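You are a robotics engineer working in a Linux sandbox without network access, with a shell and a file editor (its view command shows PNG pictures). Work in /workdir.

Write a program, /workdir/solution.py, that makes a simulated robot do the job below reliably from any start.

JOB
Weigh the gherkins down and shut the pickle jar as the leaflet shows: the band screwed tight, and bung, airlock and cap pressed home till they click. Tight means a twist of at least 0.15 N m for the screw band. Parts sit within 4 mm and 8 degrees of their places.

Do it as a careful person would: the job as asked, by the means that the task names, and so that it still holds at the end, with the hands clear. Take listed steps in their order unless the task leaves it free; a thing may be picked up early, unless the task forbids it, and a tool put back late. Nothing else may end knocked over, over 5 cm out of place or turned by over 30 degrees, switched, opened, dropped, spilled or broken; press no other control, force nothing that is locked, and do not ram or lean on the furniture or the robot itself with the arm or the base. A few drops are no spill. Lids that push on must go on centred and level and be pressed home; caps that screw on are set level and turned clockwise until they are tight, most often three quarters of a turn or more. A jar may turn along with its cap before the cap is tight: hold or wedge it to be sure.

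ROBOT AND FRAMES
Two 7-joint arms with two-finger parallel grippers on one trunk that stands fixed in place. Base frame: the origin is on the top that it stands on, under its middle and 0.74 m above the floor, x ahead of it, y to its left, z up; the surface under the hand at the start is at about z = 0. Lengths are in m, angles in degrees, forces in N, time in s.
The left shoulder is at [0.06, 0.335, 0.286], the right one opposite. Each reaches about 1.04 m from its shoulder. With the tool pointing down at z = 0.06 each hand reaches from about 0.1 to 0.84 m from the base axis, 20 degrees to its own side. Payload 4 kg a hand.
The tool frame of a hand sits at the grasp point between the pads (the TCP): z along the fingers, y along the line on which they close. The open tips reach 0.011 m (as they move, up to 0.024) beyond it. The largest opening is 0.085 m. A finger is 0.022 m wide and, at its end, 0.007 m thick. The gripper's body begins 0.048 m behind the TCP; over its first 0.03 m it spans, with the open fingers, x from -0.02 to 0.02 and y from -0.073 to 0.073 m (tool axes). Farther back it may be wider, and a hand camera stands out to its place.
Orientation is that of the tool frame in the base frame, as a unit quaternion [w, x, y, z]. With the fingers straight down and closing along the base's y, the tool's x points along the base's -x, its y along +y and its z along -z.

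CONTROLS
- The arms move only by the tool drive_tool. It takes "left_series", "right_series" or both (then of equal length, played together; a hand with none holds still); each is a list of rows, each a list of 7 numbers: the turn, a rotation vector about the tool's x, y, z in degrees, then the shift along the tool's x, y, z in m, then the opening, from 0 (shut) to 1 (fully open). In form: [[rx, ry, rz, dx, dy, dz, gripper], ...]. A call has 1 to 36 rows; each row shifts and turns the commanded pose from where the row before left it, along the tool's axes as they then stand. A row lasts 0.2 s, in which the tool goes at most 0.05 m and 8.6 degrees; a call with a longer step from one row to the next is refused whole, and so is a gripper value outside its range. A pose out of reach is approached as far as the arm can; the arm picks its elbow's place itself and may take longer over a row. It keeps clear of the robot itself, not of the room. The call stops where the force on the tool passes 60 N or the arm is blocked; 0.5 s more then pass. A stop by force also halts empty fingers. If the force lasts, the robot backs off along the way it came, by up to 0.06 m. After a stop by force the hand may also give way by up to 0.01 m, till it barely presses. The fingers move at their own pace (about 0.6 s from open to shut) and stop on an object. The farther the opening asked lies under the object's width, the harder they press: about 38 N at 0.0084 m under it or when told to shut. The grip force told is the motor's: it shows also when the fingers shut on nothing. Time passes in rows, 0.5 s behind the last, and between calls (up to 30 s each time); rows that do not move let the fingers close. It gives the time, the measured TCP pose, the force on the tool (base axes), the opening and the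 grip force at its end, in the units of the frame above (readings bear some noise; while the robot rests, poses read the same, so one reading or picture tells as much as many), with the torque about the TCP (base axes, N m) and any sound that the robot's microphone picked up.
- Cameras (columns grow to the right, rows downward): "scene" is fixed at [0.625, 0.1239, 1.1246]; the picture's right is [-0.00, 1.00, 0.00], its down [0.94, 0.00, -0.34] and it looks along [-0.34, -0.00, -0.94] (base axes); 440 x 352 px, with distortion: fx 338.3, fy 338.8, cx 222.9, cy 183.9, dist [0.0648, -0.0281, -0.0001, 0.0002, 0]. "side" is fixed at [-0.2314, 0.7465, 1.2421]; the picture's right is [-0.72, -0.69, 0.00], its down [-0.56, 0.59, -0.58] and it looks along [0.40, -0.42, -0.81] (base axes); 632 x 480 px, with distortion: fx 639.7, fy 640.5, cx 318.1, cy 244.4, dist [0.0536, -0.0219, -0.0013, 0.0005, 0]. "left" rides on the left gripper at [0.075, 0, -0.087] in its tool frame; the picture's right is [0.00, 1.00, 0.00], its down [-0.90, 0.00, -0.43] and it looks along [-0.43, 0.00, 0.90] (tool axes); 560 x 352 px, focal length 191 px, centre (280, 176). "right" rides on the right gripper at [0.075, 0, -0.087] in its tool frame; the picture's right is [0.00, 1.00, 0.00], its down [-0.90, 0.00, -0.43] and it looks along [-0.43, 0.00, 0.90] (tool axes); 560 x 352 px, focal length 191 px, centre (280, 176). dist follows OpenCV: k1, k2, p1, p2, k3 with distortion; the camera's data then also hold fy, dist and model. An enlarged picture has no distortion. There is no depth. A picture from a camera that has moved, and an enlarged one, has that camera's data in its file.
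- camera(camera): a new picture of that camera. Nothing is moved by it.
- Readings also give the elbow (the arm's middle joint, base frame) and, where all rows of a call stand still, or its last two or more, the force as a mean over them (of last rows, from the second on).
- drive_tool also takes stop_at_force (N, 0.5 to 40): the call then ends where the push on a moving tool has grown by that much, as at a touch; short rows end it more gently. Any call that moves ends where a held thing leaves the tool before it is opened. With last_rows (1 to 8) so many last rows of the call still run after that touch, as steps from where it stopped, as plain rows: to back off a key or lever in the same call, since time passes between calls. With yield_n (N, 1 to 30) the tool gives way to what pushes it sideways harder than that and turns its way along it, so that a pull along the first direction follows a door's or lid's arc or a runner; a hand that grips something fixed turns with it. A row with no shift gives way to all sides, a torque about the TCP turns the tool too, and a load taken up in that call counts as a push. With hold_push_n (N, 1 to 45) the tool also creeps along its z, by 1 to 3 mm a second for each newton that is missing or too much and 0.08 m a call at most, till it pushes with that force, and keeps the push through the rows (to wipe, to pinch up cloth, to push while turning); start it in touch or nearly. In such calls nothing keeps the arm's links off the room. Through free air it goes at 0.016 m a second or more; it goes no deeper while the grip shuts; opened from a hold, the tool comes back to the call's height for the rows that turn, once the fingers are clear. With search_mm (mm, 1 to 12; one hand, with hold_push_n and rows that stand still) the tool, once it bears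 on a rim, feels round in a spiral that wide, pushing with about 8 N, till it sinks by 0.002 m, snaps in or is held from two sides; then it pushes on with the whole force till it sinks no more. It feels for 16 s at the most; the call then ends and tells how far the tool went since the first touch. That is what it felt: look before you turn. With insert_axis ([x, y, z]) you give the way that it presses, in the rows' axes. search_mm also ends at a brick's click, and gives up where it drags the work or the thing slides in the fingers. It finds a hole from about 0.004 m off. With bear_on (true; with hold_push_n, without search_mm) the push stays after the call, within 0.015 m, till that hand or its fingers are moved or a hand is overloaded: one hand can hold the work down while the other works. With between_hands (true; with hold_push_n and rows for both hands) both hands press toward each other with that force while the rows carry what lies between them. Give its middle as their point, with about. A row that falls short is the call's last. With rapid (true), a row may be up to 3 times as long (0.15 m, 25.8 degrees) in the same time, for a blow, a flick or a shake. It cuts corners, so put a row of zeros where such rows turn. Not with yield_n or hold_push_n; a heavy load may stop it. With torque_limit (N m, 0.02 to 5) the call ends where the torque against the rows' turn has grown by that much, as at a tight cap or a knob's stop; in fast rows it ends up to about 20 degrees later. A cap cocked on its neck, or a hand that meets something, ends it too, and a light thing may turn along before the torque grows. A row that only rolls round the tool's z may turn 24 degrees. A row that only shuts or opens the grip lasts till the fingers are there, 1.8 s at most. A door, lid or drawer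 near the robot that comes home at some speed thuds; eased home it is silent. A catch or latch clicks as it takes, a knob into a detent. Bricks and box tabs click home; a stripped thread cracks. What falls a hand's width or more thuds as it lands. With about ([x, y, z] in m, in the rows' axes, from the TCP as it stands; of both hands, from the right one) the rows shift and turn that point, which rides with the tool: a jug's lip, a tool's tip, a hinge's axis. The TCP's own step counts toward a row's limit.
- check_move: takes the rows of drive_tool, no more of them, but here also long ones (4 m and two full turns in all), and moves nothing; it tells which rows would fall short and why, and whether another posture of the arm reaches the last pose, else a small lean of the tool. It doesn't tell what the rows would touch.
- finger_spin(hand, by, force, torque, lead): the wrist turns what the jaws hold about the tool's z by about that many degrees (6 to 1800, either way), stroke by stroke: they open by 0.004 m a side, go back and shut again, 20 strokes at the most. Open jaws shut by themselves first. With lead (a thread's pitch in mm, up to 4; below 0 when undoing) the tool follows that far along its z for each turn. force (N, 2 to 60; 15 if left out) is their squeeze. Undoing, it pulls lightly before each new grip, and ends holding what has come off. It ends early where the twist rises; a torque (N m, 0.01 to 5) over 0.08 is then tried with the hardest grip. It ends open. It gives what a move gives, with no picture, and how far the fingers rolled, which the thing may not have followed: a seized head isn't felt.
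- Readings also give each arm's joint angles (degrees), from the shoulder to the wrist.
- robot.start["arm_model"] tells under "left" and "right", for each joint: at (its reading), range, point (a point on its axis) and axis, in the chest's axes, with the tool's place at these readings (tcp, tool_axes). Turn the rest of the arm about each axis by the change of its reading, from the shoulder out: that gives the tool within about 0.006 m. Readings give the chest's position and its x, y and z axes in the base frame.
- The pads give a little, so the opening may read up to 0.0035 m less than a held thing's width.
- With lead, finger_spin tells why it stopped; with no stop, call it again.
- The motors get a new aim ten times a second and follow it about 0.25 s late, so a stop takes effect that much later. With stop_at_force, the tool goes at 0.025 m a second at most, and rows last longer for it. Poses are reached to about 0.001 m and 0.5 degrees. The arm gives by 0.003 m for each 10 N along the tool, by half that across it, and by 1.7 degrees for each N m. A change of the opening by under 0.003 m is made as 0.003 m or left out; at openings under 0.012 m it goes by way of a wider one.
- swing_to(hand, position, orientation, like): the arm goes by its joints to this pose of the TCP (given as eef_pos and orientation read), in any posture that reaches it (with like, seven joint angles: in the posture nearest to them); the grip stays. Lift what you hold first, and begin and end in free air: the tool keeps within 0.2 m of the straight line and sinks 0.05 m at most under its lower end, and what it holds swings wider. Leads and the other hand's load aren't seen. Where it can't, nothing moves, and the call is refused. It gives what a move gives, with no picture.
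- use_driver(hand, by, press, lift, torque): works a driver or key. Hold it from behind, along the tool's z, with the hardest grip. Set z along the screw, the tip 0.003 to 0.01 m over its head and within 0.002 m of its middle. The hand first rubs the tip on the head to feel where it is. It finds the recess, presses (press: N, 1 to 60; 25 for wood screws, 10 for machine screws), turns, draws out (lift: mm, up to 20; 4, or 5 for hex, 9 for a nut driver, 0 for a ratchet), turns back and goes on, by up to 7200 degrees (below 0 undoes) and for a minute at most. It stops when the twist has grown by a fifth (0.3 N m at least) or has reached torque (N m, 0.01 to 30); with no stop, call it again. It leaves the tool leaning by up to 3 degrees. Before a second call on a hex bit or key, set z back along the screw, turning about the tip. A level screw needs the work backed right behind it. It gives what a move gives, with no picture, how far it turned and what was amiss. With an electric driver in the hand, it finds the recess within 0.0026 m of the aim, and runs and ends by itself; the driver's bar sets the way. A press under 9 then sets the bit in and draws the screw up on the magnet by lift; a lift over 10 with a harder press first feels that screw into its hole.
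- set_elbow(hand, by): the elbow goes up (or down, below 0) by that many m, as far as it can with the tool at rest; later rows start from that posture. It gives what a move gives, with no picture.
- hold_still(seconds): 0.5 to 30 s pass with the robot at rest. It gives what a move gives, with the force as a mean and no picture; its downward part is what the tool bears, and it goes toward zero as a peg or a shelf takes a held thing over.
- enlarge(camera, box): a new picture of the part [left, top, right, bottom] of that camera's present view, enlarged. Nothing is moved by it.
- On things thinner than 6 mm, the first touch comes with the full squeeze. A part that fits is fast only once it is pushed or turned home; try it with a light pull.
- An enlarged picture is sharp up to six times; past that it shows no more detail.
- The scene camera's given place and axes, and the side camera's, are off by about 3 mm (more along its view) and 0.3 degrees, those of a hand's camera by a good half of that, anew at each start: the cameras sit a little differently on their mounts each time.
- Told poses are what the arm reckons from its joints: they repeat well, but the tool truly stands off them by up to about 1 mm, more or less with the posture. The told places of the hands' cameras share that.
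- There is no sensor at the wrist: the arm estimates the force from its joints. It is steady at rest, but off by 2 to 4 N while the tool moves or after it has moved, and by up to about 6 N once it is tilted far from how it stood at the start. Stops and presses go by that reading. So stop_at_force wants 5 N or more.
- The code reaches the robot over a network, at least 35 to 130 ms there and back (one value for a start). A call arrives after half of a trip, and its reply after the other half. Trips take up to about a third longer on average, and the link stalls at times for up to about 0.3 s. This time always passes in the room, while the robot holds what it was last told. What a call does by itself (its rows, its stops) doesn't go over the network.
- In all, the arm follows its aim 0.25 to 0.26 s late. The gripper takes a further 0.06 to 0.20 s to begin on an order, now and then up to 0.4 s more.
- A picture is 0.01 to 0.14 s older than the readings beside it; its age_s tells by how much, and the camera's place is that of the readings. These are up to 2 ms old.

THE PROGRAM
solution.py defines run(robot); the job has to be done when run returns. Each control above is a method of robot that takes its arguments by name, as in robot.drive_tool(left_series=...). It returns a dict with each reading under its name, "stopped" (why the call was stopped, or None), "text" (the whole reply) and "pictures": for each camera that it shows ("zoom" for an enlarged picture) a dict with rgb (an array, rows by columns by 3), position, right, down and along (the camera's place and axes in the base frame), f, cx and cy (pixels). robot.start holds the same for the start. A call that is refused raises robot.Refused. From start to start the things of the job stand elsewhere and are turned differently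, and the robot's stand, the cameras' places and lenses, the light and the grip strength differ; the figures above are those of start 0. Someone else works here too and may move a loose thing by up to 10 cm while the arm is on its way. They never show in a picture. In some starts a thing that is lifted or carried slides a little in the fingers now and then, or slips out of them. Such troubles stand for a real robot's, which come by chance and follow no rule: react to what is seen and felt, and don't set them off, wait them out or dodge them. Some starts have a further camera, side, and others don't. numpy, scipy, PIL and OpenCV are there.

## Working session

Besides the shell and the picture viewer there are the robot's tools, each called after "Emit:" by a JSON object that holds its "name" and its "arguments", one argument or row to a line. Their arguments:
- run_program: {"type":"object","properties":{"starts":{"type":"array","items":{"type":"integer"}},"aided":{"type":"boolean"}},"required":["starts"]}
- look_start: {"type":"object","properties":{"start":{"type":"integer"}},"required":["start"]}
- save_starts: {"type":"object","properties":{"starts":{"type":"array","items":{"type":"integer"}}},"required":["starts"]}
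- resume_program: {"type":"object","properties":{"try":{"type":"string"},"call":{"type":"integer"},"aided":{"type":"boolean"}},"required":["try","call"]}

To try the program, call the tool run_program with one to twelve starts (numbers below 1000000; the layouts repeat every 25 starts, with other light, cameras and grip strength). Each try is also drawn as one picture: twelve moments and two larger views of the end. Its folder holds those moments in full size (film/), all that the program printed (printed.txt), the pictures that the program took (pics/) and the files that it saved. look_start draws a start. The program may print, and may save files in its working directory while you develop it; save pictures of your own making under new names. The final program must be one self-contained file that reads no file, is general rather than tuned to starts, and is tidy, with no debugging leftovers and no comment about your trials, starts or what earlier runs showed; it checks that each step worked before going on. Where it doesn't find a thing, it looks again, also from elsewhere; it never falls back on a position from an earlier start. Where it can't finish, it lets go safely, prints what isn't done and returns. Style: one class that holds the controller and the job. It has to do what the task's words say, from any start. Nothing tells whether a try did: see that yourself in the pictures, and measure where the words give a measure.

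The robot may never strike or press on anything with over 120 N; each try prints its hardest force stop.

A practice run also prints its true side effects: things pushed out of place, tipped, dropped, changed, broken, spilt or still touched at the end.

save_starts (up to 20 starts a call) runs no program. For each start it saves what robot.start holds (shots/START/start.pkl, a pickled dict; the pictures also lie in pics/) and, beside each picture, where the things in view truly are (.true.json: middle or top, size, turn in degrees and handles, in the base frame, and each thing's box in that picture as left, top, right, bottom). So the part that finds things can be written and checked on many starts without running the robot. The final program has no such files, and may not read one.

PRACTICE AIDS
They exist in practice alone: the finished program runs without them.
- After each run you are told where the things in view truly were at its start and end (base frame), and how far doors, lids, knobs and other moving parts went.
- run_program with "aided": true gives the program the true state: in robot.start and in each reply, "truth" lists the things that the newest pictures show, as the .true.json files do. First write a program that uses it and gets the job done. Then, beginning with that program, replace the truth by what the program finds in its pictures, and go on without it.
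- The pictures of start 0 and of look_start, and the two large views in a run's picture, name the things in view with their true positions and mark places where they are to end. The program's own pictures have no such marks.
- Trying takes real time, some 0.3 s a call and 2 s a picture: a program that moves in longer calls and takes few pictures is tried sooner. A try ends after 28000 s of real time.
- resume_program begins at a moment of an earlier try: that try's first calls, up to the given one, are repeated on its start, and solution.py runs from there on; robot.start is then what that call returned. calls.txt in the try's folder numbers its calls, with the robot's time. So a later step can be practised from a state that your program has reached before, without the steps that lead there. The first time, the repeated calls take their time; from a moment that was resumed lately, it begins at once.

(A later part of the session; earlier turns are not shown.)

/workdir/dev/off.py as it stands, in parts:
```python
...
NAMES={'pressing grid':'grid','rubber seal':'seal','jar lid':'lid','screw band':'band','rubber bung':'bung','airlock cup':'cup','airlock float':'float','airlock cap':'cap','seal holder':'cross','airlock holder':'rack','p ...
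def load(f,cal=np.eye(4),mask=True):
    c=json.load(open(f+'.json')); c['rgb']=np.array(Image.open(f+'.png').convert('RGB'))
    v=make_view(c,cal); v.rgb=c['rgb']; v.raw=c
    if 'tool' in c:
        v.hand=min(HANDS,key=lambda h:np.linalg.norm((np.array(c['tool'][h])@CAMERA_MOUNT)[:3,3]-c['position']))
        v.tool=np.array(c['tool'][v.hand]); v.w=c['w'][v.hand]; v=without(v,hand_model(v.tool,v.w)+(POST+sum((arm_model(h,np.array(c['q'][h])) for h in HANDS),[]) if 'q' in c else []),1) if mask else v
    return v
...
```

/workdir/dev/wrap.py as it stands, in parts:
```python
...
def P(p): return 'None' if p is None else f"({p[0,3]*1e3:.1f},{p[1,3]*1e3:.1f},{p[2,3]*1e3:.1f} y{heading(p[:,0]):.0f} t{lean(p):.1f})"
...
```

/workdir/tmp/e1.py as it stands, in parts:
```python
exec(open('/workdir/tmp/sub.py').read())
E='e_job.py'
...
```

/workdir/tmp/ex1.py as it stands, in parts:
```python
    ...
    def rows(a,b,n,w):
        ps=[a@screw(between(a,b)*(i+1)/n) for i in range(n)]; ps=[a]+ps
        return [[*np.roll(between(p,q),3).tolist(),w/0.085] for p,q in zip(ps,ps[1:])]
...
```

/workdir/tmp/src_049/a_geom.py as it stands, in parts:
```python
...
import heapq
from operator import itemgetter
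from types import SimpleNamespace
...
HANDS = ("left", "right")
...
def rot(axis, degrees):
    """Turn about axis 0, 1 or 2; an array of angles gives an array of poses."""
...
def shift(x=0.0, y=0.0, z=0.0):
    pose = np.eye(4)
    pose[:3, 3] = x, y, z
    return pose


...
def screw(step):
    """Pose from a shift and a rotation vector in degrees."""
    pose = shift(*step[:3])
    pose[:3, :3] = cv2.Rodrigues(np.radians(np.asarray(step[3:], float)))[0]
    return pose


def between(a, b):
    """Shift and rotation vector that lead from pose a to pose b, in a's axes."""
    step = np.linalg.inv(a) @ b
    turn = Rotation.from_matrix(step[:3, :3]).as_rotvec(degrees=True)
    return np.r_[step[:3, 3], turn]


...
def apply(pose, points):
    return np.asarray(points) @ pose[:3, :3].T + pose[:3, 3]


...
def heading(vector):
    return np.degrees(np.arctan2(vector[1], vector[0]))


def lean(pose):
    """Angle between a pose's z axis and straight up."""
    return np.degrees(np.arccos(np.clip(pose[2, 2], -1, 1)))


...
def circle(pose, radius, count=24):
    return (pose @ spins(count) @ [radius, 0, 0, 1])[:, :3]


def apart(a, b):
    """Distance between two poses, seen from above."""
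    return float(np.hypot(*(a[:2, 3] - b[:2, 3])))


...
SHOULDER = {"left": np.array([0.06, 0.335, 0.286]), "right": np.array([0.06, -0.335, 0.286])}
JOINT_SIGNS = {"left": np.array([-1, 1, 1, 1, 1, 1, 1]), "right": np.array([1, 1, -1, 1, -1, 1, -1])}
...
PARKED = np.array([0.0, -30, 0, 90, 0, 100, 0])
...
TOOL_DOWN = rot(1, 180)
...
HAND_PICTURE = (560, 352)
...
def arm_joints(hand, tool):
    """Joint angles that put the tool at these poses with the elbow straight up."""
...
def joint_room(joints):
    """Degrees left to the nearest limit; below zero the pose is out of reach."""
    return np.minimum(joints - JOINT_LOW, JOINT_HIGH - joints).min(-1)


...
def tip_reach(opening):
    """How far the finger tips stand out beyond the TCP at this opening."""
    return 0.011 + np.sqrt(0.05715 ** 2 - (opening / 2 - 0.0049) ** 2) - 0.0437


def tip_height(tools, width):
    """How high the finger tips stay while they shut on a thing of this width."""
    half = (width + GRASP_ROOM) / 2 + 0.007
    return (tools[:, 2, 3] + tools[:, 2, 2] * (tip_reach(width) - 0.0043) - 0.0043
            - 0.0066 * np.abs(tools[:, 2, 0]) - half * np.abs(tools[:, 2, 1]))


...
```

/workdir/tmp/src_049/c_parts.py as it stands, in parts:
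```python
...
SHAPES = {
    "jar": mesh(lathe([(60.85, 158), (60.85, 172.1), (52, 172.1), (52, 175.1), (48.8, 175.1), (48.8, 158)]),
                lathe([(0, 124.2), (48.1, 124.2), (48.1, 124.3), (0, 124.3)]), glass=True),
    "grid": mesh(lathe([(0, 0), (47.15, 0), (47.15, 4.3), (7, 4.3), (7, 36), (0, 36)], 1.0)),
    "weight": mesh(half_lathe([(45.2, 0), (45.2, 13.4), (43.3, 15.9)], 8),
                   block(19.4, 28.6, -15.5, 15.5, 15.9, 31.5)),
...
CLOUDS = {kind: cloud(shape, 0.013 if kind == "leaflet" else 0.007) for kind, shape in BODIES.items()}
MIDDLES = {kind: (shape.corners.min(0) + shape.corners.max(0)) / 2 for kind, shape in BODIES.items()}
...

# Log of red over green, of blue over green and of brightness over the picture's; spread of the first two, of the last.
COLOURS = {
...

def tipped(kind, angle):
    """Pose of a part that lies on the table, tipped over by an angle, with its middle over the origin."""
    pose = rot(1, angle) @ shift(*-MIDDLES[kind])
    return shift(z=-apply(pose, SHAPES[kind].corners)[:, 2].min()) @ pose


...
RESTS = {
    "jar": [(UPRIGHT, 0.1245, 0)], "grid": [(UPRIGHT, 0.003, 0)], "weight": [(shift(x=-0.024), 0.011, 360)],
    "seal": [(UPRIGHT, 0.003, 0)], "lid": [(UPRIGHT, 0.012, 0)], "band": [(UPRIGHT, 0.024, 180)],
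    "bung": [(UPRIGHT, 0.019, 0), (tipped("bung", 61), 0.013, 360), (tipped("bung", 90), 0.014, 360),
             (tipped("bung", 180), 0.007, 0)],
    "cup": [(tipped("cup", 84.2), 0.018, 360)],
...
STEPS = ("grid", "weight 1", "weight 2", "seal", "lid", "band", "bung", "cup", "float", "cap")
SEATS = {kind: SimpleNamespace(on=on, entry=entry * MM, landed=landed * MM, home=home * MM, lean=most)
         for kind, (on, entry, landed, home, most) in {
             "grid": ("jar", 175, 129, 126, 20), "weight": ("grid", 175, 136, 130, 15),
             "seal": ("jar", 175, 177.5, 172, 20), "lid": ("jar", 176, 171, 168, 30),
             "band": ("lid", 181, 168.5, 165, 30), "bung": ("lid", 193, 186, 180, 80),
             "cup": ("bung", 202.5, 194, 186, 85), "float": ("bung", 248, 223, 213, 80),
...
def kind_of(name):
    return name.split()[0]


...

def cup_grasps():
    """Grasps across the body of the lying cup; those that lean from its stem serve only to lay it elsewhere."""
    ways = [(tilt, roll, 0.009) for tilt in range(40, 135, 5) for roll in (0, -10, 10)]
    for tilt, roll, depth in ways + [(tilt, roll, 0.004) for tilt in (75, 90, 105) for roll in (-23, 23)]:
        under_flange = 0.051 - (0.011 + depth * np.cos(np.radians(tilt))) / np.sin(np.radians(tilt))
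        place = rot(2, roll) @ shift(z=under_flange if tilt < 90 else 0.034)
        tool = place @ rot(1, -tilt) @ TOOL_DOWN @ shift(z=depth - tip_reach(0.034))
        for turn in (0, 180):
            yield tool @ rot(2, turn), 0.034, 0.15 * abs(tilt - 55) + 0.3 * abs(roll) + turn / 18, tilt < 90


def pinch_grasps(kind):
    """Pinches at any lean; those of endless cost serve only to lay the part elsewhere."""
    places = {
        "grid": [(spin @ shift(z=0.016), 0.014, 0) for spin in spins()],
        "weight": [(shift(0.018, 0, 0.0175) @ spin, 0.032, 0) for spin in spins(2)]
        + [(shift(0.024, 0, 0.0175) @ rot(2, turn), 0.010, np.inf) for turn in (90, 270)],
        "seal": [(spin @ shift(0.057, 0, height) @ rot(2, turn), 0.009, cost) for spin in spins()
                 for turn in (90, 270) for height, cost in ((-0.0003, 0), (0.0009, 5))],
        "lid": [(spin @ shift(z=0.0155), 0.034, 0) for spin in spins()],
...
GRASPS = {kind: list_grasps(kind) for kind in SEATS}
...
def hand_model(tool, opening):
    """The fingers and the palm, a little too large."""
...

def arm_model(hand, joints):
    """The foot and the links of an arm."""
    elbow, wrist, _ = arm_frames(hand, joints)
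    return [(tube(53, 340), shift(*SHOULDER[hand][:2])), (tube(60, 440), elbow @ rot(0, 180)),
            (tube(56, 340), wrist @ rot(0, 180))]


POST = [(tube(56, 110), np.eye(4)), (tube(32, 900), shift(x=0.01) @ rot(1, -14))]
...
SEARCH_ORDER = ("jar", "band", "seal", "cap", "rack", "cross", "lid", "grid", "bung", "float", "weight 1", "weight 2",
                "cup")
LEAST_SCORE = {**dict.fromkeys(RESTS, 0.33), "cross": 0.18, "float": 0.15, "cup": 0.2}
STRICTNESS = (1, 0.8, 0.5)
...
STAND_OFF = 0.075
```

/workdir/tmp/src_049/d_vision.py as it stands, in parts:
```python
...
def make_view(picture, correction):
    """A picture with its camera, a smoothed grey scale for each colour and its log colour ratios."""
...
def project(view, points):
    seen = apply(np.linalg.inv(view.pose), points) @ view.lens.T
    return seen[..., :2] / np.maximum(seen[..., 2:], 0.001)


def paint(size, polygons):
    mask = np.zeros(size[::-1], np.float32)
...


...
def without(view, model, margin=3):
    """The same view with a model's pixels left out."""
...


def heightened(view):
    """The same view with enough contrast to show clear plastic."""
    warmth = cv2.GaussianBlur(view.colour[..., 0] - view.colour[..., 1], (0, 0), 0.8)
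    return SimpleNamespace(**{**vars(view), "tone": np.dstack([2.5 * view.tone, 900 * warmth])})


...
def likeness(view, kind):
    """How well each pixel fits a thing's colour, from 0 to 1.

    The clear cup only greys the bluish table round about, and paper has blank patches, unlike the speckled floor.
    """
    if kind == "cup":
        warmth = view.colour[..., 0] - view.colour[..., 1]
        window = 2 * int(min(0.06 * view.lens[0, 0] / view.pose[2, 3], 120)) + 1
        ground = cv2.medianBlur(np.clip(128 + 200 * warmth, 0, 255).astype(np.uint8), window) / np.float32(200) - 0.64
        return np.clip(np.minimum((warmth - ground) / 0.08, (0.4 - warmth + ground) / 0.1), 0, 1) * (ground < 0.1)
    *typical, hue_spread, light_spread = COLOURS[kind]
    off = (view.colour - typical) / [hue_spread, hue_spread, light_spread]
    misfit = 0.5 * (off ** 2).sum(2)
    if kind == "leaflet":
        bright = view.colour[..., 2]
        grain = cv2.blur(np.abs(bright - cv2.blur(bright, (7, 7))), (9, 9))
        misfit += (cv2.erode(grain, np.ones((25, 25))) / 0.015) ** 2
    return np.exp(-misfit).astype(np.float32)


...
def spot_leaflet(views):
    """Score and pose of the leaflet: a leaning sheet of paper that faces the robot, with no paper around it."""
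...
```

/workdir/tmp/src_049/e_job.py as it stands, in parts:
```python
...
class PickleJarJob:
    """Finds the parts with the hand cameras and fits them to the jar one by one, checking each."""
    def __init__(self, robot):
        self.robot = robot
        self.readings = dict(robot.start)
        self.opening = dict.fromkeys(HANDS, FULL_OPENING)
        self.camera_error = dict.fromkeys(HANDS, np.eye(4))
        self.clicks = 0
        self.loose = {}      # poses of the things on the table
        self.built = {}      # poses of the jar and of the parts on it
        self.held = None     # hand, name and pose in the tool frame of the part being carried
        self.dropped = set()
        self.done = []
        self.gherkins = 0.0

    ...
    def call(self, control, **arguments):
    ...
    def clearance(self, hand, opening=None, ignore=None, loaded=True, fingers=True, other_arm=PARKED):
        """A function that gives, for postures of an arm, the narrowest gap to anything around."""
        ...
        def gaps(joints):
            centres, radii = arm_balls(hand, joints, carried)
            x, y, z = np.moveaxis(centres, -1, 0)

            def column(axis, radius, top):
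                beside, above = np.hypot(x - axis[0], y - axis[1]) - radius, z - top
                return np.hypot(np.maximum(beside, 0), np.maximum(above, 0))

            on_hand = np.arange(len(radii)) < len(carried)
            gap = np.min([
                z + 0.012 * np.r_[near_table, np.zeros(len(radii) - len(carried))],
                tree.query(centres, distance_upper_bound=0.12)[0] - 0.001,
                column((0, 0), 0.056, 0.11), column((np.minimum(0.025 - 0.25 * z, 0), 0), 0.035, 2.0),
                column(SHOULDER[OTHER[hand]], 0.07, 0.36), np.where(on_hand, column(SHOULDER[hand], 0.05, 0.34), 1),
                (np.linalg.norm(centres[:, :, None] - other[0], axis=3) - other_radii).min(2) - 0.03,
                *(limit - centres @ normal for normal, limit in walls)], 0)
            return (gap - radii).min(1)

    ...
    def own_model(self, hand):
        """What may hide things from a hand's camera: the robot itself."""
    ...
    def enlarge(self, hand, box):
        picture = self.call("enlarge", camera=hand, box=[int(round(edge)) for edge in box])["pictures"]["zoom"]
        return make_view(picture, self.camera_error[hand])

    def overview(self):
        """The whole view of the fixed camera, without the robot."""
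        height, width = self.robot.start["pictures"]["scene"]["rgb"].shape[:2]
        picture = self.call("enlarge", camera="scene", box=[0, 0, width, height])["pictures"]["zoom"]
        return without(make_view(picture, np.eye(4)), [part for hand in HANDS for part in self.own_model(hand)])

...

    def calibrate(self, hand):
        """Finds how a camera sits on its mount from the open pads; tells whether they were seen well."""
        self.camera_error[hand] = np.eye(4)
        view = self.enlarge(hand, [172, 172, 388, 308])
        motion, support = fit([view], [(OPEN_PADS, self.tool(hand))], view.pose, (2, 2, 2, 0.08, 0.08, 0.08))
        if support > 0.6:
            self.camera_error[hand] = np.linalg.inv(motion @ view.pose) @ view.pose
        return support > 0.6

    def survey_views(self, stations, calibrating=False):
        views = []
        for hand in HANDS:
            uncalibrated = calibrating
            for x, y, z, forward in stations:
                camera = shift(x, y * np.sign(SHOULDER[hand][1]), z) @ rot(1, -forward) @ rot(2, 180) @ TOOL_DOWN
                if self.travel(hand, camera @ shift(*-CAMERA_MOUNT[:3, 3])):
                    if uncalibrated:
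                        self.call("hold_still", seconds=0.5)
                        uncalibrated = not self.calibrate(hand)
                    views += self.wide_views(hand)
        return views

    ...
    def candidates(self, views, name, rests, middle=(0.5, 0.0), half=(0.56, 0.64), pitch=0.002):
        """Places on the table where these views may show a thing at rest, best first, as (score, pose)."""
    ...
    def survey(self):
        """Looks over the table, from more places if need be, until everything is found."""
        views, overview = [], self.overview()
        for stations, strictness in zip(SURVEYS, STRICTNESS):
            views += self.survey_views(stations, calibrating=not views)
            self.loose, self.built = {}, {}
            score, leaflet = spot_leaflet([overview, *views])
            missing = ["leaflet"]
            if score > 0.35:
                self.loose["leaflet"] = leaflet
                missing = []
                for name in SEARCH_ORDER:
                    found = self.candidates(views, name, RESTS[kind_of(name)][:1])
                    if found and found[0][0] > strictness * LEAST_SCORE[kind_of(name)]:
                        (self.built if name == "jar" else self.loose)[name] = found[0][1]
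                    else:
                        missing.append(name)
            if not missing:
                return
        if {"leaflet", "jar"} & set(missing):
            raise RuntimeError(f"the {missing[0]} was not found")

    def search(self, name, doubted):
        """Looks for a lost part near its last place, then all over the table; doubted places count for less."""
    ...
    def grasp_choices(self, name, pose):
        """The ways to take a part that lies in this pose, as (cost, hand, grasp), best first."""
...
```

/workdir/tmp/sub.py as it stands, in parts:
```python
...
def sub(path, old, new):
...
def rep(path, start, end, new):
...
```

```bash
cd /workdir; cat > tmp/pb.py <<'E'
exec(open('/workdir/dev/off.py').read())
import re,collections
O=json.load(open('/workdir/runs/051_start59/probe.json')); rows=[]; why=collections.Counter()
for o in O:
    m=re.search(r'\(row (\d+): ([^;]*); short by ([\d.]+) m and ([\d.]+)',o['t'])
    if not m: why[o['t'][:60]]+=1; continue
    why[(m[2],int(m[1])>3)]+=1
    if int(m[1])<=4 or 'body' not in m[2]: continue
    i=int(m[1])-3-min(float(m[3])/0.005,1)
    A,B=np.array(o['A']),np.array(o['B']); T=A@screw(between(A,B)*i/30)
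    g=np.interp(i,np.arange(31),o['g']); c=np.array(o['c'])
    side='post' if abs(c[1])<0.1 else 'own' if c[1]*SHOULDER[o['h']][1]>0 else 'other'
    d=T[:3,3]-c; d[2]=0; r=np.linalg.norm(d); u=-d/r@T[:3,:3]
    rows.append((side,g*1e3,r*1e3,u,o['w'],180-lean(T),T,c,o['h']))
if __name__=='__main__':
  print(why)
  for s in('own','other','post'):
    R=[r for r in rows if r[0]==s]; g=np.array([r[1] for r in R]); print(s,len(R),np.percentile(g,[0,10,50,90,100]) if len(g) else '')
    for r in sorted(R,key=lambda r:r[1])[::max(len(R)//14,1)]: print('   gap %.1f r %.0f'%r[1:3],r[3],r[4],'lean %.0f'%r[5])
E
python tmp/pb.py
```

```text
Counter({("the arm would meet the robot's body", True): 325, ('the arm would meet the other arm', False): 85, ("the arm would meet the robot's body", False): 77, ('the arm would meet the other arm', True): 28, ('joint 6, 7 at its end (1 is at the shoulder)', False): 4, ('joint 6 at its end (1 is at the shoulder)', False): 1})
own 0 
other 109 [-25.13 -22.8  -18.6   -7.03  20.37]
   gap -25.1 r 120 [-0.56 -0.83 -0.01] 0.048 lean 3
   gap -23.1 r 125 [ 0.44  0.9  -0.04] 0.056 lean 2
   gap -22.7 r 155 [ 1.    0.06 -0.01] 0.056 lean 1
   gap -22.1 r 145 [ 0.7  -0.71 -0.09] 0.056 lean 6
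   gap -21.5 r 140 [ 0.84  0.55 -0.01] 0.056 lean 1
   gap -20.8 r 144 [ 0.92  0.4  -0.  ] 0.048 lean 1
   gap -20.1 r 150 [ 0.97 -0.25  0.01] 0.056 lean 3
   gap -19.5 r 158 [ 0.95 -0.29 -0.07] 0.056 lean 4
   gap -18.4 r 145 [ 0.89  0.45 -0.02] 0.056 lean 3
   gap -17.5 r 139 [0.79 0.62 0.01] 0.056 lean 5
   gap -13.4 r 125 [ 0.32 -0.95 -0.  ] 0.056 lean 0
   gap -10.4 r 135 [ 0.19 -0.97 -0.14] 0.048 lean 35
   gap -9.1 r 134 [ 0.11 -0.99 -0.01] 0.056 lean 1
   gap -8.2 r 130 [-0.3  -0.95 -0.  ] 0.048 lean 0
   gap -6.9 r 125 [-0.51 -0.86 -0.  ] 0.048 lean 0
   gap -3.9 r 115 [-0.89 -0.45 -0.  ] 0.056 lean 2
post 216 [-34.1  -24.51 -18.96 -14.57  -9.  ]
   gap -34.1 r 100 [-0.72 -0.58 -0.38] 0.056 lean 28
   gap -25.4 r 70 [-0.98  0.2  -0.03] 0.056 lean 2
   gap -24.0 r 70 [-1.    0.06 -0.01] 0.056 lean 1
   gap -23.3 r 75 [-0.86 -0.51 -0.04] 0.056 lean 5
   gap -22.3 r 110 [ 0.14  0.99 -0.06] 0.056 lean 4
   gap -21.1 r 105 [ 0.42 -0.91 -0.03] 0.056 lean 6
   gap -20.0 r 95 [ 0.62  0.78 -0.08] 0.056 lean 5
   gap -19.1 r 105 [-0.31  0.95  0.  ] 0.056 lean 0
   gap -18.5 r 110 [ 0.05 -1.   -0.01] 0.048 lean 4
   gap -17.7 r 110 [ 0.15  0.99 -0.  ] 0.056 lean 0
   gap -17.2 r 110 [-0.22  0.98 -0.03] 0.056 lean 6
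   gap -16.4 r 85 [ 0.73  0.68 -0.01] 0.056 lean 1
   gap -15.6 r 110 [-0.26 -0.97 -0.  ] 0.056 lean 0
   gap -14.5 r 110 [ 0.06 -1.    0.02] 0.056 lean 12
   gap -12.7 r 140 [ 0.98 -0.17 -0.03] 0.056 lean 2
```

```bash
cd /workdir; cat tmp/pl3.py | head -50; cat > tmp/cg.py <<'E'
exec(open('/workdir/dev/off.py').read()); exec(open('/workdir/src/e_job.py').read())
import pickle
def job(state):
    j=PickleJarJob.__new__(PickleJarJob); vars(j).update(pickle.load(open(state,'rb')))
    j.readings={h+'_joint angles':PARKED*JOINT_SIGNS[h] for h in HANDS}; return j
if __name__=='__main__':
    j=job('/workdir/runs/049_start59/state402.pkl')
    pose=shift(0.160,0.309)@rot(2,87)@tipped('cup',84.2); j.loose['cup']=pose
    print({k:np.round(v[:3,3],3).tolist() for k,v in j.loose.items()})
    G=GRASPS['cup']; tools=pose@G.tool
    print(j.grasp_choices('cup',pose))
    tips=tip_height(tools,G.width)
    for h in HANDS:
        gaps=j.clearance(h,opening=0.048,ignore='cup')
        for i,T in enumerate(tools):
            TT=np.stack([T,T@shift(z=-0.025),T@shift(z=-STAND_OFF),shift(z=0.03)@T]); q=arm_joints(h,TT)
            if joint_room(q).min()>0 and gaps(q).min()>-0.012: print(h,i,'ax',T[:3,2],'tips %.1f'%(tips[i]*1e3),'room',joint_room(q).min().round(),gaps(q)*1e3)
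E
python tmp/cg.py
```

```text
exec(open('/workdir/tmp/pl.py').read().split("if __name__")[0])
for n in (4,9,14,19):
    j=job(n); out=[]
    for name in STEPS[:8]:
        if name=='cup':
            m=apply(j.loose['cup'],MIDDLES['cup']); s=''
            for yaw in range(0,360,15):
                P=shift(*m[:2])@rot(2,yaw)@RESTS['cup'][0][0]; c=j.grasp_choices('cup',P); s+='x' if not c else 'D' if j.plan('cup',c) else 's'
            out.append(s)
        j.loose.pop(name); j.built[name]=j.seats(name)[0] if SEATS[kind_of(name)].on in j.built else shift(*j.built['jar'][:2,3],SEATS[kind_of(name)].home)
    print(n,*out,flush=True)
{'leaflet': [0.493, 0.381, 0.0], 'cap': [0.08, -0.08, 0.0], 'rack': [0.33, 0.13, 0.0], 'cross': [0.67, -0.016, 0.0], 'float': [0.06, 0.108, 0.0], 'cup': [0.158, 0.278, 0.015]}
[(np.float64(20.31321799374376), 'left', np.int64(108)), (np.float64(22.14197765571941), 'left', np.int64(106)), (np.float64(22.172680512068666), 'left', np.int64(112)), (np.float64(34.22918737780638), 'right', np.int64(120))]
left 106 ax [-0.11  0.66 -0.74] tips 1.2 room 2.0 [15.33 27.72 49.52 18.87]
left 108 ax [ 0.04  0.72 -0.7 ] tips 6.3 room 2.0 [12.39 24.17 43.48 14.18]
left 112 ax [-0.1   0.72 -0.69] tips 1.0 room 5.0 [11.8  28.25 52.06 20.19]
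left 124 ax [-0.36  0.37 -0.86] tips 0.3 room 0.0 [15.38 28.9  46.76 23.62]
left 125 ax [-0.36  0.37 -0.86] tips 0.3 room 0.0 [15.38 24.02 32.92 23.62]
right 82 ax [-0.15  0.36 -0.92] tips 2.3 room 17.0 [-10.26  -1.58  15.45 -10.26]
right 83 ax [-0.15  0.36 -0.92] tips 2.3 room 17.0 [-10.26  -1.58  15.45 -10.26]
right 88 ax [-0.14  0.44 -0.89] tips 1.9 room 9.0 [-7.5   1.88 21.77 -7.5 ]
right 89 ax [-0.14  0.44 -0.89] tips 1.9 room 9.0 [-7.5   1.88 21.77 -7.5 ]
right 94 ax [-0.13  0.52 -0.85] tips 1.6 room 5.0 [-5.35  5.4  24.31 -5.35]
right 95 ax [-0.13  0.52 -0.85] tips 1.6 room 5.0 [-5.35  5.4  24.31 -5.35]
right 100 ax [-0.12  0.59 -0.8 ] tips 1.4 room 5.0 [-3.21  7.18 26.91 -3.21]
right 101 ax [-0.12  0.59 -0.8 ] tips 1.4 room 5.0 [-3.21  7.18 26.91 -3.21]
right 106 ax [-0.11  0.66 -0.74] tips 1.2 room 9.0 [-1.13  7.72 29.52 -1.13]
right 107 ax [-0.11  0.66 -0.74] tips 1.2 room 9.0 [-1.13  7.72 29.52 -1.13]
right 120 ax [-0.39  0.11 -0.92] tips 1.8 room 17.0 [ 1.56 11.59 21.25  1.56]
right 121 ax [-0.39  0.11 -0.92] tips 1.8 room 32.0 [-7.24 -2.96  4.03  1.56]
right 124 ax [-0.36  0.37 -0.86] tips 0.3 room 29.0 [ 3.62 14.73 38.02  3.62]
right 125 ax [-0.36  0.37 -0.86] tips 0.3 room 29.0 [ 3.62 14.73 32.92  3.62]
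```

```bash
cd /workdir; cat tmp/pl.py | head -30; python - <<'E'
exec(open('/workdir/dev/off.py').read())
import collections
D=collections.defaultdict(list)
for n in range(20):
    T={}
    for f in glob.glob(f'shots/{n}/pics/*.true.json'):
        j=json.load(open(f)); 
        for t in (j if isinstance(j,list) else j.get('things',j.get('truth',[]))): T[(t['name'],round(t['centre'][0],2),round(t['centre'][1],2))]=t
    jar=[t for t in T.values() if 'pickle' in t['name']][0]; lf=[t for t in T.values() if 'leaflet' in t['name']]
    for t in T.values():
        k=NAMES[t['name']]; p=np.array(t['centre'][:2])
        if k in('jar','leaflet','cross','rack'): continue
        L=apply(np.linalg.inv(shift(*lf[0]['centre'][:2])@rot(2,lf[0]['yaw'])),np.r_[p,0]) if lf else [1,-1]
        D[k].append((min(np.hypot(*(p-SHOULDER[h][:2])) for h in HANDS),np.hypot(*p),np.hypot(*(p-jar['centre'][:2])),-L[1]-0.096 if abs(L[0])<0.25 else 1,p[0],-p[0],p[1],-p[1]))
for k,v in D.items(): v=np.sort(np.array(v),0)*1e3; print(f'{k:7s} foot',v[:3,0].round(),'post',v[:3,1].round(),'jar',v[:3,2].round(),'leaflet',v[:3,3].round(),'x',v[0,4].round(),-v[0,5].round(),'y',v[0,6].round(),-v[0,7].round())
E
```

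```text
exec(open('/workdir/dev/off.py').read()); exec(open('/workdir/src/e_job.py').read())
import pickle,sys
def layout(n):
    T={}
    for f in glob.glob(f'/workdir/shots/{n}/pics/*.true.json'):
        for t in json.load(open(f))['things']: T[(t['name'],round(t['centre'][0],2),round(t['centre'][1],2))]=t
    out={};w=0
    for t in T.values():
        k,P=true_pose(t)
        if k=='weight': w+=1;k=f'weight {w}'
        if k=='cup': P=shift(*t['centre'][:2])@rot(2,t['yaw'])@RESTS['cup'][0][0]; out['_cupyaw']=t['yaw']
        if k=='leaflet': P=shift(*t['centre'][:2])@rot(2,t['yaw'])
        out[k]=P
    return out
def job(n):
    j=PickleJarJob(SimpleNamespace(start={})); l=layout(n); j.cy=l.pop('_cupyaw',None); j.built={'jar':l.pop('jar')}; j.loose=l
    for h in HANDS: j.readings[h+'_joint angles']=PARKED*JOINT_SIGNS[h]
    return j
if __name__=='__main__':
  for n in range(20):
    j=job(n); c=j.loose.get('cup')
    print(n,len(j.loose),[k for k in SEARCH_ORDER if k not in j.loose and k!='jar'],'jar',j.built['jar'][:2,3],'cup',None if c is None else apply(c,MIDDLES['cup']),j.cy)
grid    foot [150. 175. 183.] post [125. 155. 160.] jar [168. 175. 182.] leaflet [251. 278. 290.] x 65.0 519.0 y -199.0 506.0
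weight  foot [134. 153. 174.] post [167. 168. 246.] jar [150. 161. 164.] leaflet [72. 83. 94.] x 144.0 622.0 y -35.0 504.0
seal    foot [152. 164. 175.] post [162. 191. 217.] jar [192. 218. 220.] leaflet [308. 362. 371.] x 53.0 828.0 y -406.0 7.0
lid     foot [372. 401. 416.] post [422. 424. 449.] jar [165. 173. 176.] leaflet [88. 91. 91.] x 405.0 688.0 y -272.0 190.0
float   foot [104. 129. 178.] post [124. 177. 203.] jar [107. 131. 166.] leaflet [65. 81. 91.] x 63.0 532.0 y -222.0 508.0
band    foot [264. 299. 353.] post [480. 482. 542.] jar [350. 360. 386.] leaflet [ 113. 1000. 1000.] x 323.0 944.0 y -523.0 243.0
bung    foot [ 87.  90. 107.] post [124. 223. 253.] jar [120. 121. 125.] leaflet [59. 73. 88.] x 123.0 507.0 y -20.0 384.0
cup     foot [103. 122. 182.] post [113. 206. 224.] jar [137. 145. 147.] leaflet [65. 67. 86.] x 31.0 527.0 y -137.0 485.0
cap     foot [119. 181. 225.] post [114. 172. 188.] jar [157. 167. 182.] leaflet [ 49.  75. 210.] x 81.0 529.0 y -145.0 556.0
```

```bash
cd /workdir; cat > tmp/mc.py <<'E'
__name__='x'
exec(open('/workdir/tmp/pl.py').read())
kinds=sys.argv[1].split(','); N=int(sys.argv[2]); rng=np.random.default_rng(1)
for name in kinds:
    kind=kind_of(name); stats={}; bad=[]
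    for n in (0,3,5,13,9):
        j=job(n)
        if 'leaflet' not in j.loose: continue
        for other in STEPS[:STEPS.index(name)]:
            j.built[other]=shift(*j.built['jar'][:2,3],SEATS[kind_of(other)].home)
        j.loose={k:v for k,v in j.loose.items() if k in('leaflet','rack','cross')}
        jar=j.built['jar'][:2,3]; Li=np.linalg.inv(j.loose['leaflet'])
        fix=cKDTree(np.vstack([apply(j.loose[k],CLOUDS[k])[:,:2] for k in('rack','cross') if k in j.loose]))
        k=0
        while k<N:
            p=rng.uniform([0.03,-0.4],[0.7,0.56]); P=shift(*p)@rot(2,rng.uniform(0,360))@RESTS[kind][0][0]
            pts=apply(P,CLOUDS[kind]); xy=pts[:,:2]; l=apply(Li,pts)
            if np.linalg.norm(p-jar)>0.5 or -l[:,1].max()<0.096+0.025: continue
            d={'foot':min(np.linalg.norm(xy-SHOULDER[h][:2],axis=1).min() for h in HANDS)-0.073,'post':np.linalg.norm(xy,axis=1).min()-0.083,'jar':np.linalg.norm(xy-jar,axis=1).min()-0.095,'leaflet':-l[:,1].max()-0.121 if np.abs(l[:,0]).min()<0.22 else 1}
            w=min(d,key=d.get)
            if not 0<d[w]<0.03 or fix.query(xy)[0].min()<0.015: continue
            k+=1; j.loose[name]=P
            c=j.grasp_choices(name,P); s=stats.setdefault(w,[0,0]); s[0]+=1; s[1]+=not c
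            if not c: bad.append((n,w,round(d[w]*1e3),np.round(p*1e3).tolist(),round(heading(P[:,0]))))
    print(name,stats,flush=True)
    if len(sys.argv)>3: print(*sorted(bad,key=lambda b:b[1]),sep='\n')
E
time python tmp/mc.py cup 60 v; time python tmp/mc.py "weight 1,bung,float,cap,grid,lid,seal,band" 15
```

```text
cup {'post': [52, 0], 'foot': [77, 8], 'leaflet': [61, 0], 'jar': [110, 0]}
(0, 'foot', 12, [149.0, 390.0], 108)
(0, 'foot', 0, [80.0, 436.0], -47)
(13, 'foot', 16, [157.0, 378.0], -59)
(13, 'foot', 27, [33.0, 453.0], 37)
(13, 'foot', 17, [85.0, 443.0], 142)
(13, 'foot', 10, [119.0, 432.0], 60)
(13, 'foot', 20, [38.0, 444.0], 20)
(13, 'foot', 6, [144.0, 390.0], 81)
weight 1 {'jar': [25, 0], 'post': [18, 0], 'foot': [18, 1], 'leaflet': [14, 0]}
bung {'post': [8, 0], 'foot': [19, 0], 'jar': [32, 0], 'leaflet': [16, 0]}
float {'leaflet': [26, 0], 'jar': [26, 0], 'foot': [13, 0], 'post': [10, 0]}
cap {'foot': [20, 0], 'jar': [24, 0], 'leaflet': [21, 0], 'post': [10, 0]}
grid {'foot': [25, 0], 'jar': [22, 0], 'post': [18, 0], 'leaflet': [10, 0]}
lid {'jar': [20, 0], 'foot': [28, 0], 'post': [19, 0], 'leaflet': [8, 0]}
seal {'jar': [18, 0], 'foot': [31, 0], 'post': [17, 0], 'leaflet': [9, 0]}
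band {'leaflet': [4, 0], 'post': [18, 0], 'foot': [34, 0], 'jar': [19, 0]}
real	0m24.042s
user	0m22.869s
sys	0m0.970s

real	4m59.924s
user	4m33.425s
sys	0m25.342s
```

```bash
cd /workdir; python - <<'E'
import pickle
s=pickle.load(open('/workdir/shots/1/start.pkl','rb'))
print([(j['range']) for j in s['arm_model']['left']['joints']] if 'joints' in s['arm_model']['left'] else str(s['arm_model']['left'])[:900])
exec(open('/workdir/tmp/sub.py').read())
rep('c_parts.py','def cup_grasps():','def pinch_grasps(kind):','''def cup_grasps():
    """Grasps across the lying cup; those that lean from its stem, or take the stem, serve only to lay it elsewhere."""
    ways = [(tilt, roll, 0.009) for tilt in range(40, 135, 5) for roll in (0, -10, 10)]
    for tilt, roll, depth in ways + [(tilt, roll, 0.004) for tilt in range(60, 121, 15) for roll in (-23, 23)]:
        under_flange = 0.051 - (0.011 + depth * np.cos(np.radians(tilt))) / np.sin(np.radians(tilt))
        place = rot(2, roll) @ shift(z=under_flange if tilt < 90 else 0.034)
        tool = place @ rot(1, -tilt) @ TOOL_DOWN @ shift(z=depth - tip_reach(0.034))
        for turn in (0, 180):
            yield tool @ rot(2, turn), 0.034, 0.15 * abs(tilt - 55) + 0.3 * abs(roll) + turn / 18, tilt < 90
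    for tilt, roll, turn in product((90, 105, 120, 135, 150), range(-30, 31, 10), (0, 180)):
        tool = rot(2, roll) @ shift(z=0.004) @ rot(1, -tilt) @ TOOL_DOWN @ shift(z=0.004 - tip_reach(0.008))
        yield tool @ rot(2, turn), 0.008, 30 + 0.3 * abs(roll), False


''')
sub('a_geom.py','from operator import itemgetter','from itertools import product\nfrom operator import itemgetter')
sub('e_job.py','column(SHOULDER[hand], 0.05, 0.34)','column(SHOULDER[hand], 0.063, 0.34)')
E
python tmp/cg.py | cut -c1-600 | head -3; time python tmp/mc.py cup 60 v
```

```text
{'at': [131.38, -43.53, 70.4, 103.45, 40.52, 93.22, 115.21], 'range': [[-175.0, 175.0], [-126.0, 126.0], [-175.0, 175.0], [2.0, 145.0], [-175.0, 175.0], [-117.0, 117.0], [-175.0, 175.0]], 'point': [[0.06, 0.33, -0.1283], [0.064, 0.3264, 0.0], [0.1646, 0.4309, 0.1526], [0.2559, 0.5378, 0.3092], [0.34, 0.3477, 0.3251], [0.3849, 0.2519, 0.331], [0.3848, 0.2518, 0.1636]], 'axis': [[0.0, 0.0, -1.0], [0.7503, -0.6611, 0.0], [0.4553, 0.5167, 0.7251], [0.7032, 0.2908, -0.6488], [0.4252, -0.9033, 0.0561], [0.9048, 0.4259, 0.0], [-0.0001, 0.0, -1.0]], 'slides': [False, False, False, False, False, False, False], 'tcp': [0.3848, 0.2518, 0.0215], 'tool_axes': [[-1.0, 0.0, 0.0001], [0.0, 1.0, 0.0], [-0.0001, 0.0, -1.0]]}
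{'leaflet': [0.493, 0.381, 0.0], 'cap': [0.08, -0.08, 0.0], 'rack': [0.33, 0.13, 0.0], 'cross': [0.67, -0.016, 0.0], 'float': [0.06, 0.108, 0.0], 'cup': [0.158, 0.278, 0.015]}
[(np.float64(24.015469487242402), 'left', np.int64(112)), (np.float64(24.7974614480347), 'left', np.int64(108)), (np.float64(24.992366873317362), 'left', np.int64(106)), (np.float64(34.22918737780638), 'right', np.int64(124)), (np.float64(39.428817317234405), 'left', np.int64(165)), (np.float64(39.47010284292397), 'left', np.int64(179)), (np.float64(40.69267239773277), 'left', np.int64(167)), (np.float64(41.61483483484736), 'left', np.int64(181)), (np.float64(41.68987410328056), 'left', np.int64(169)), (np.float64(43.111741142978325), 'left', np.int64(168)), (np.float64(43.552731325922295), 'l
left 106 ax [-0.11  0.66 -0.74] tips 1.2 room 2.0 [ 5.87 14.72 36.52  5.87]
cup {'post': [52, 0], 'foot': [77, 5], 'leaflet': [61, 0], 'jar': [110, 0]}
(0, 'foot', 0, [80.0, 436.0], -47)
(13, 'foot', 27, [33.0, 453.0], 37)
(13, 'foot', 10, [119.0, 432.0], 60)
(13, 'foot', 20, [38.0, 444.0], 20)
(13, 'foot', 6, [144.0, 390.0], 81)
real	0m29.095s
user	0m28.394s
sys	0m0.888s
```

```bash
cd /workdir; python - <<'E'
exec(open('/workdir/tmp/sub.py').read())
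sub('c_parts.py','range(-30, 31, 10), (0, 180)):','range(-40, 41, 10), (0, 180)):')
sub('c_parts.py','shift(z=0.004 - tip_reach(0.008))','shift(z=0.003 - tip_reach(0.008))')
E
time python tmp/mc.py cup 60 v; python - <<'E'
exec(open('/workdir/tmp/cg.py').read().split('if __name__')[0])
G=GRASPS['cup']; P=tipped('cup',84.2); T=P@G.tool; tips=tip_height(T,G.width)
for i in range(len(T)):
    if G.width[i]<0.01 and i%2==0: print(i,T[i,:3,2],'%.1f'%(tips[i]*1e3),end=' | ')
E
```

```text
cup {'post': [52, 0], 'foot': [77, 4], 'leaflet': [61, 0], 'jar': [110, 0]}
(0, 'foot', 0, [80.0, 436.0], -47)
(13, 'foot', 10, [119.0, 432.0], 60)
(13, 'foot', 20, [38.0, 444.0], 20)
(13, 'foot', 6, [144.0, 390.0], 81)
134 [ 0.08 -0.64 -0.76] 0.1 | 136 [ 0.09 -0.34 -0.93] 5.7 | 138 [ 0.1  -0.17 -0.98] 8.7 | 140 [ 0.1   0.   -0.99] 11.9 | 142 [ 0.1   0.17 -0.98] 8.7 | 144 [ 0.09  0.5  -0.86] 2.7 | 146 [ 0.08  0.64 -0.76] 0.1 | 148 [ 0.33 -0.62 -0.71] -1.3 | 150 [ 0.34 -0.48 -0.81] 1.2 | 152 [ 0.35 -0.33 -0.88] 4.0 | 154 [ 0.35 -0.17 -0.92] 7.0 | 156 [ 0.36  0.   -0.93] 10.1 | 158 [ 0.35  0.17 -0.92] 7.0 | 160 [ 0.35  0.33 -0.88] 4.0 | 162 [ 0.34  0.48 -0.81] 1.2 | 164 [ 0.33  0.62 -0.71] -1.3 | 166 [ 0.56 -0.56 -0.61] -2.6 | 168 [ 0.57 -0.43 -0.7 ] -0.2 | 170 [ 0.58 -0.3  -0.76] 2.4 | 172 [ 0.58 -0.15 -0.8 ] 5.4 | 174 [ 0.58  0.   -0.81] 8.4 | 176 [ 0.58  0.15 -0.8 ] 5.4 | 178 [ 0.58  0.3  -0.76] 2.4 | 180 [ 0.57  0.43 -0.7 ] -0.2 | 182 [ 0.56  0.56 -0.61] -2.6 | 184 [ 0.76 -0.45 -0.47] -3.7 | 186 [ 0.77 -0.35 -0.54] -1.5 | 188 [ 0.77 -0.24 -0.59] 1.1 | 190 [ 0.77 -0.12 -0.62] 3.9 | 192 [ 0.77  0.   -0.63] 7.0 | 194 [ 0.77  0.12 -0.62] 3.9 | 196 [ 0.77  0.24 -0.59] 1.1 | 198 [ 0.77  0.35 -0.54] -1.5 | 200 [ 0.76  0.45 -0.47] -3.7 | 202 [ 0.9  -0.32 -0.29] -4.6 | 204 [ 0.91 -0.25 -0.34] -2.5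 | 206 [ 0.91 -0.17 -0.38] -0.1 | 208 [ 0.91 -0.09 -0.4 ] 2.7 | 210 [ 0.91  0.   -0.41] 5.8 | 212 [ 0.91  0.09 -0.4 ] 2.7 | 214 [ 0.91  0.17 -0.38] -0.1 | 216 [ 0.91  0.25 -0.34] -2.5 | 218 [ 0.9   0.32 -0.29] -4.6 | 
real	0m29.216s
user	0m28.453s
sys	0m0.948s
```

```bash
cd /workdir; python - <<'E'
exec(open('/workdir/tmp/sub.py').read())
sub('c_parts.py','product((90, 105, 120, 135, 150), range(-40, 41, 10), (0, 180)):','product((90, 105, 120, 135), (0, -15, 15, -25, 25, -35, 35), (0, 180)):')
sub('c_parts.py','rot(2, roll) @ shift(z=0.004) @ rot(1, -tilt)','rot(2, roll) @ shift(z=0.0035) @ rot(1, -tilt)')
rep('c_parts.py','# Log of red over green,','def tipped(','''# Log of red over green and of blue over green, both less the table's, and of brightness over the picture's; then the
# spread of the first two and that of the last.
COLOURS = {
    "jar": (0.1, -0.63, -0.05, 0.22, 0.6), "grid": (0.11, -0.12, 0.35, 0.09, 0.3),
    "weight": (0.13, -0.09, -0.25, 0.06, 0.5), "seal": (0.85, -0.63, 0.3, 0.25, 0.7),
    "lid": (0.16, -0.18, 0.35, 0.09, 0.3), "band": (-0.39, -0.48, -0.4, 0.2, 0.8),
    "bung": (0.14, -0.08, -1.0, 0.12, 0.4), "float": (0.32, -1.05, 0.1, 0.3, 0.7),
    "cap": (1.04, -0.18, 0.2, 0.26, 0.7), "cross": (0.41, -0.49, 0.1, 0.15, 0.6),
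    "rack": (0.38, -0.46, 0.1, 0.15, 0.6), "leaflet": (0.17, -0.18, 0.25, 0.08, 0.4),
}


''')
sub('d_vision.py','''def heightened(view):''','''def table_tint(view):
    """The log colour ratios that a view gives to the table in front of the robot."""
    patch = paint(view.size, [project(view, circle(shift(x=0.3), 0.25))]) * view.clear > 0.5
    return np.median(view.colour[patch], 0) * [1, 1, 0]


def untinted(view, tint):
    """The same view with its colours told from the table's, which takes out the cast of the light and the camera."""
    return SimpleNamespace(**{**vars(view), "colour": (view.colour - tint).astype(np.float32)})


def heightened(view):''')
sub('d_vision.py','* (ground < 0.1)','* (ground < 0.2)')
sub('e_job.py','''        self.clicks = 0
''','''        self.tint = dict.fromkeys(HANDS, 0.0)
        self.clicks = 0
''')
sub('e_job.py','''        return make_view(picture, self.camera_error[hand])''','''        return untinted(make_view(picture, self.camera_error[hand]), self.tint[hand])''')
sub('e_job.py','''        return without(make_view(picture, np.eye(4)), [part for hand in HANDS for part in self.own_model(hand)])''','''        view = without(make_view(picture, np.eye(4)), [part for hand in HANDS for part in self.own_model(hand)])
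        return untinted(view, table_tint(view))''')
rep('e_job.py','    def calibrate(self, hand):','        view = self.enlarge(hand, [172, 172, 388, 308])','''    def calibrate(self, hand):
        """Finds a camera's tint from the table and its seat on the mount from the open pads; tells whether it could."""
        self.call("hold_still", seconds=0.5)
        self.camera_error[hand], self.tint[hand] = np.eye(4), 0.0
        self.tint[hand] = table_tint(without(self.enlarge(hand, [0, 0, *HAND_PICTURE]), self.own_model(hand)))
''')
sub('e_job.py','''                    if uncalibrated:
                        self.call("hold_still", seconds=0.5)
                        uncalibrated = not self.calibrate(hand)
''','''                    uncalibrated = uncalibrated and not self.calibrate(hand)
''')
E
cat > tmp/sv3.py <<'E'
exec(open('/workdir/dev/off.py').read()); exec(open('/workdir/src/e_job.py').read())
import re,sys,pickle
def prep(r):
    log=open(r+'/log.txt').read()
    end=re.search(r'(\d+) +(= survey|END)',log); end=int(end[1])
    ns=[n for n in sorted(int(re.findall(r'v(\d+)',f)[-1]) for f in glob.glob(r+'/v*.json')) if n<=end]
    T={}; V=[]; tint={}
    for n in ns:
        c=json.load(open(f'{r}/v{n}.json'))
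        for t in c['truth'] or []: T[(t['name'],round(t['centre'][0],2),round(t['centre'][1],2))]=t
        if c['camera']=='scene':
            v=load(f'{r}/v{n}',mask=False); v=without(v,POST+[p for h in HANDS for p in hand_model(np.array(c['tool'][h]),c['w'][h])+arm_model(h,np.array(c['q'][h]))]); ov=untinted(v,table_tint(v))
        elif 340<c['f']<370: V.append((c['camera'],load(f'{r}/v{n}',np.array(c['cal']))))
    for h in HANDS:
        vs=[v for hh,v in V if hh==h][:2]
        tint[h]=np.median(np.vstack([v.colour[paint(v.size,[project(v,circle(shift(x=0.3),0.25))])*v.clear>0.5] for v in vs]),0)*[1,1,0]
    return ov,[untinted(v,tint[h]) for h,v in V],list(T.values()),tint
def one(r):
    ov,V,T,tint=prep(r); out=[]; res=[]
    for k in range(8,len(V)+1,8):
        views=V[:k]; j=PickleJarJob(SimpleNamespace(start={}))
        sc,lf=spot_leaflet([ov,*views]); j.loose['leaflet']=lf
        tl=[t for t in T if t['name']=='leaflet']; s=f"{r[14:]} r{k//8} leaflet {sc:.2f}"+(f" e{np.linalg.norm(lf[:2,3]-tl[0]['centre'][:2])*1e3:.0f}" if tl else '')
        res.append(('leaflet',sc,True,0,k//8))
        for name in SEARCH_ORDER:
            kind=kind_of(name); f=j.candidates(views,name,RESTS[kind][:1])
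            def good(p): return any(NAMES[t['name']]==kind and np.linalg.norm(apply(p,MIDDLES[kind])[:2]-t['centre'][:2])<0.016 for t in T)
            ok=good(f[0][1]); false=max([a for a,p in f if not good(p)],default=0)
            res.append((name,max([a for a,p in f if good(p)],default=0),ok,false,k//8))
            if f[0][0]>LEAST_SCORE[kind]*STRICTNESS[k//8-1]:
                (j.built if name=='jar' else j.loose)[name]=f[0][1]
                if not ok: s+=f' WRONG {name} {f[0][0]:.2f}'
            else: s+=f" miss {name} {f[0][0]:.2f}{'' if ok else '(w)'}"
        out.append(s)
    return out,res
if __name__=='__main__':
    import concurrent.futures as cf
    cv2.setNumThreads(1)
    R=sorted(sum((glob.glob('/workdir/runs/'+a) for a in sys.argv[1:]),[])); A=[]
    with cf.ProcessPoolExecutor(2) as p:
        for out,res in p.map(one,R): print(*out,sep='\n',flush=True); A+=res
    for k in ('leaflet',*SEARCH_ORDER):
        print(f'{k:9s} true',np.sort([a[1] for a in A if a[0]==k])[:7],'false',np.sort([a[3] for a in A if a[0]==k])[-4:])
E
time timeout 575 python tmp/sv3.py '049_*'
```

```text
049_start17 r1 leaflet 0.39 e2 miss jar 0.13(w)
049_start17 r2 leaflet 0.50 e1
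049_start18 r1 leaflet 0.38 e3 miss jar 0.11(w)
049_start18 r2 leaflet 0.66 e2
049_start19 r1 leaflet 0.61 e2
049_start50 r1 leaflet 0.62 e4 miss jar 0.12 miss cup 0.19(w)
049_start50 r2 leaflet 0.62 e4
049_start50 r3 leaflet 0.63 e4
049_start51 r1 leaflet 0.51 e1 miss jar 0.13(w)
049_start51 r2 leaflet 0.57 e1
049_start53 r1 leaflet 0.41 e6 miss band 0.12(w)
049_start53 r2 leaflet 0.43 e2
049_start55 r1 leaflet 0.60 e1
049_start56 r1 leaflet 0.49 e1 miss band 0.08(w)
049_start56 r2 leaflet 0.53 e1
049_start57 r1 leaflet 0.56 e3 miss jar 0.11
049_start57 r2 leaflet 0.59 e3
049_start57 r3 leaflet 0.60 e3
049_start58 r1 leaflet 0.56 e2 miss jar 0.11(w)
049_start58 r2 leaflet 0.61 e2
049_start59 r1 leaflet 0.46 e1 miss band 0.25
049_start59 r2 leaflet 0.50 e1
049_start61 r1 leaflet 0.56 e2 miss jar 0.17(w)
049_start61 r2 leaflet 0.63 e2
leaflet   true [0.38 0.39 0.41 0.43 0.46 0.49 0.5 ] false [0 0 0 0]
jar       true [0.   0.   0.   0.11 0.11 0.12 0.12] false [0.17 0.19 0.23 0.25]
band      true [0.   0.   0.25 0.44 0.47 0.47 0.59] false [0.05 0.06 0.08 0.12]
seal      true [0.5  0.53 0.56 0.63 0.66 0.68 0.71] false [0.06 0.07 0.07 0.07]
cap       true [0.38 0.53 0.55 0.56 0.6  0.6  0.63] false [0.16 0.19 0.19 0.26]
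rack      true [0.53 0.53 0.53 0.58 0.6  0.7  0.75] false [0.18 0.18 0.19 0.19]
cross     true [0.37 0.37 0.37 0.4  0.46 0.47 0.6 ] false [0.1  0.1  0.1  0.11]
lid       true [0.65 0.67 0.76 0.77 0.78 0.78 0.79] false [0.19 0.23 0.24 0.24]
grid      true [0.54 0.59 0.63 0.65 0.66 0.67 0.68] false [0.16 0.17 0.17 0.19]
bung      true [0.55 0.56 0.56 0.58 0.58 0.58 0.61] false [0.21 0.22 0.27 0.29]
float     true [0.29 0.33 0.34 0.35 0.35 0.36 0.37] false [0.1  0.1  0.1  0.15]
weight 1  true [0.41 0.47 0.48 0.54 0.55 0.55 0.56] false [0.17 0.17 0.18 0.19]
weight 2  true [0.38 0.42 0.43 0.46 0.46 0.46 0.47] false [0.17 0.17 0.18 0.19]
cup       true [0.   0.22 0.27 0.27 0.28 0.3  0.31] false [0.18 0.18 0.18 0.19]
real	4m16.619s
user	8m14.443s
sys	0m11.475s
```

```bash
cd /workdir; python - <<'E'
exec(open('/workdir/tmp/sub.py').read())
sub('e_job.py','            if score > 0.35:','            if score > strictness * LEAST_SCORE["leaflet"]:')
sub('c_parts.py','LEAST_SCORE = {**dict.fromkeys(RESTS, 0.33), ','LEAST_SCORE = {**dict.fromkeys(SHAPES, 0.33), ')
E
(nohup python tmp/sv3.py '04[234]_*' > tmp/sv3.out 2>&1 &) ; cat > tmp/ex2.py <<'E'
_restore=restore
def restore(robot):
    j=_restore(robot); j.tint=dict.fromkeys(HANDS,np.array([-0.11,0.07,0]))
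    _gc=j.grasp_choices; first=[j.loose['cup']]
    def gc(name,pose):
        c=_gc(name,pose)
        if name=='cup' and apart(pose,first[0])<0.02: c=[x for x in c if GRASPS['cup'].width[x[2]]<0.01]
        return c
    j.grasp_choices=gc
    return j
E
dev/exp.sh runs/049_start59/state402.pkl tmp/ex2.py; awk 'length>120' src/*.py
```

```text
(no output)
```

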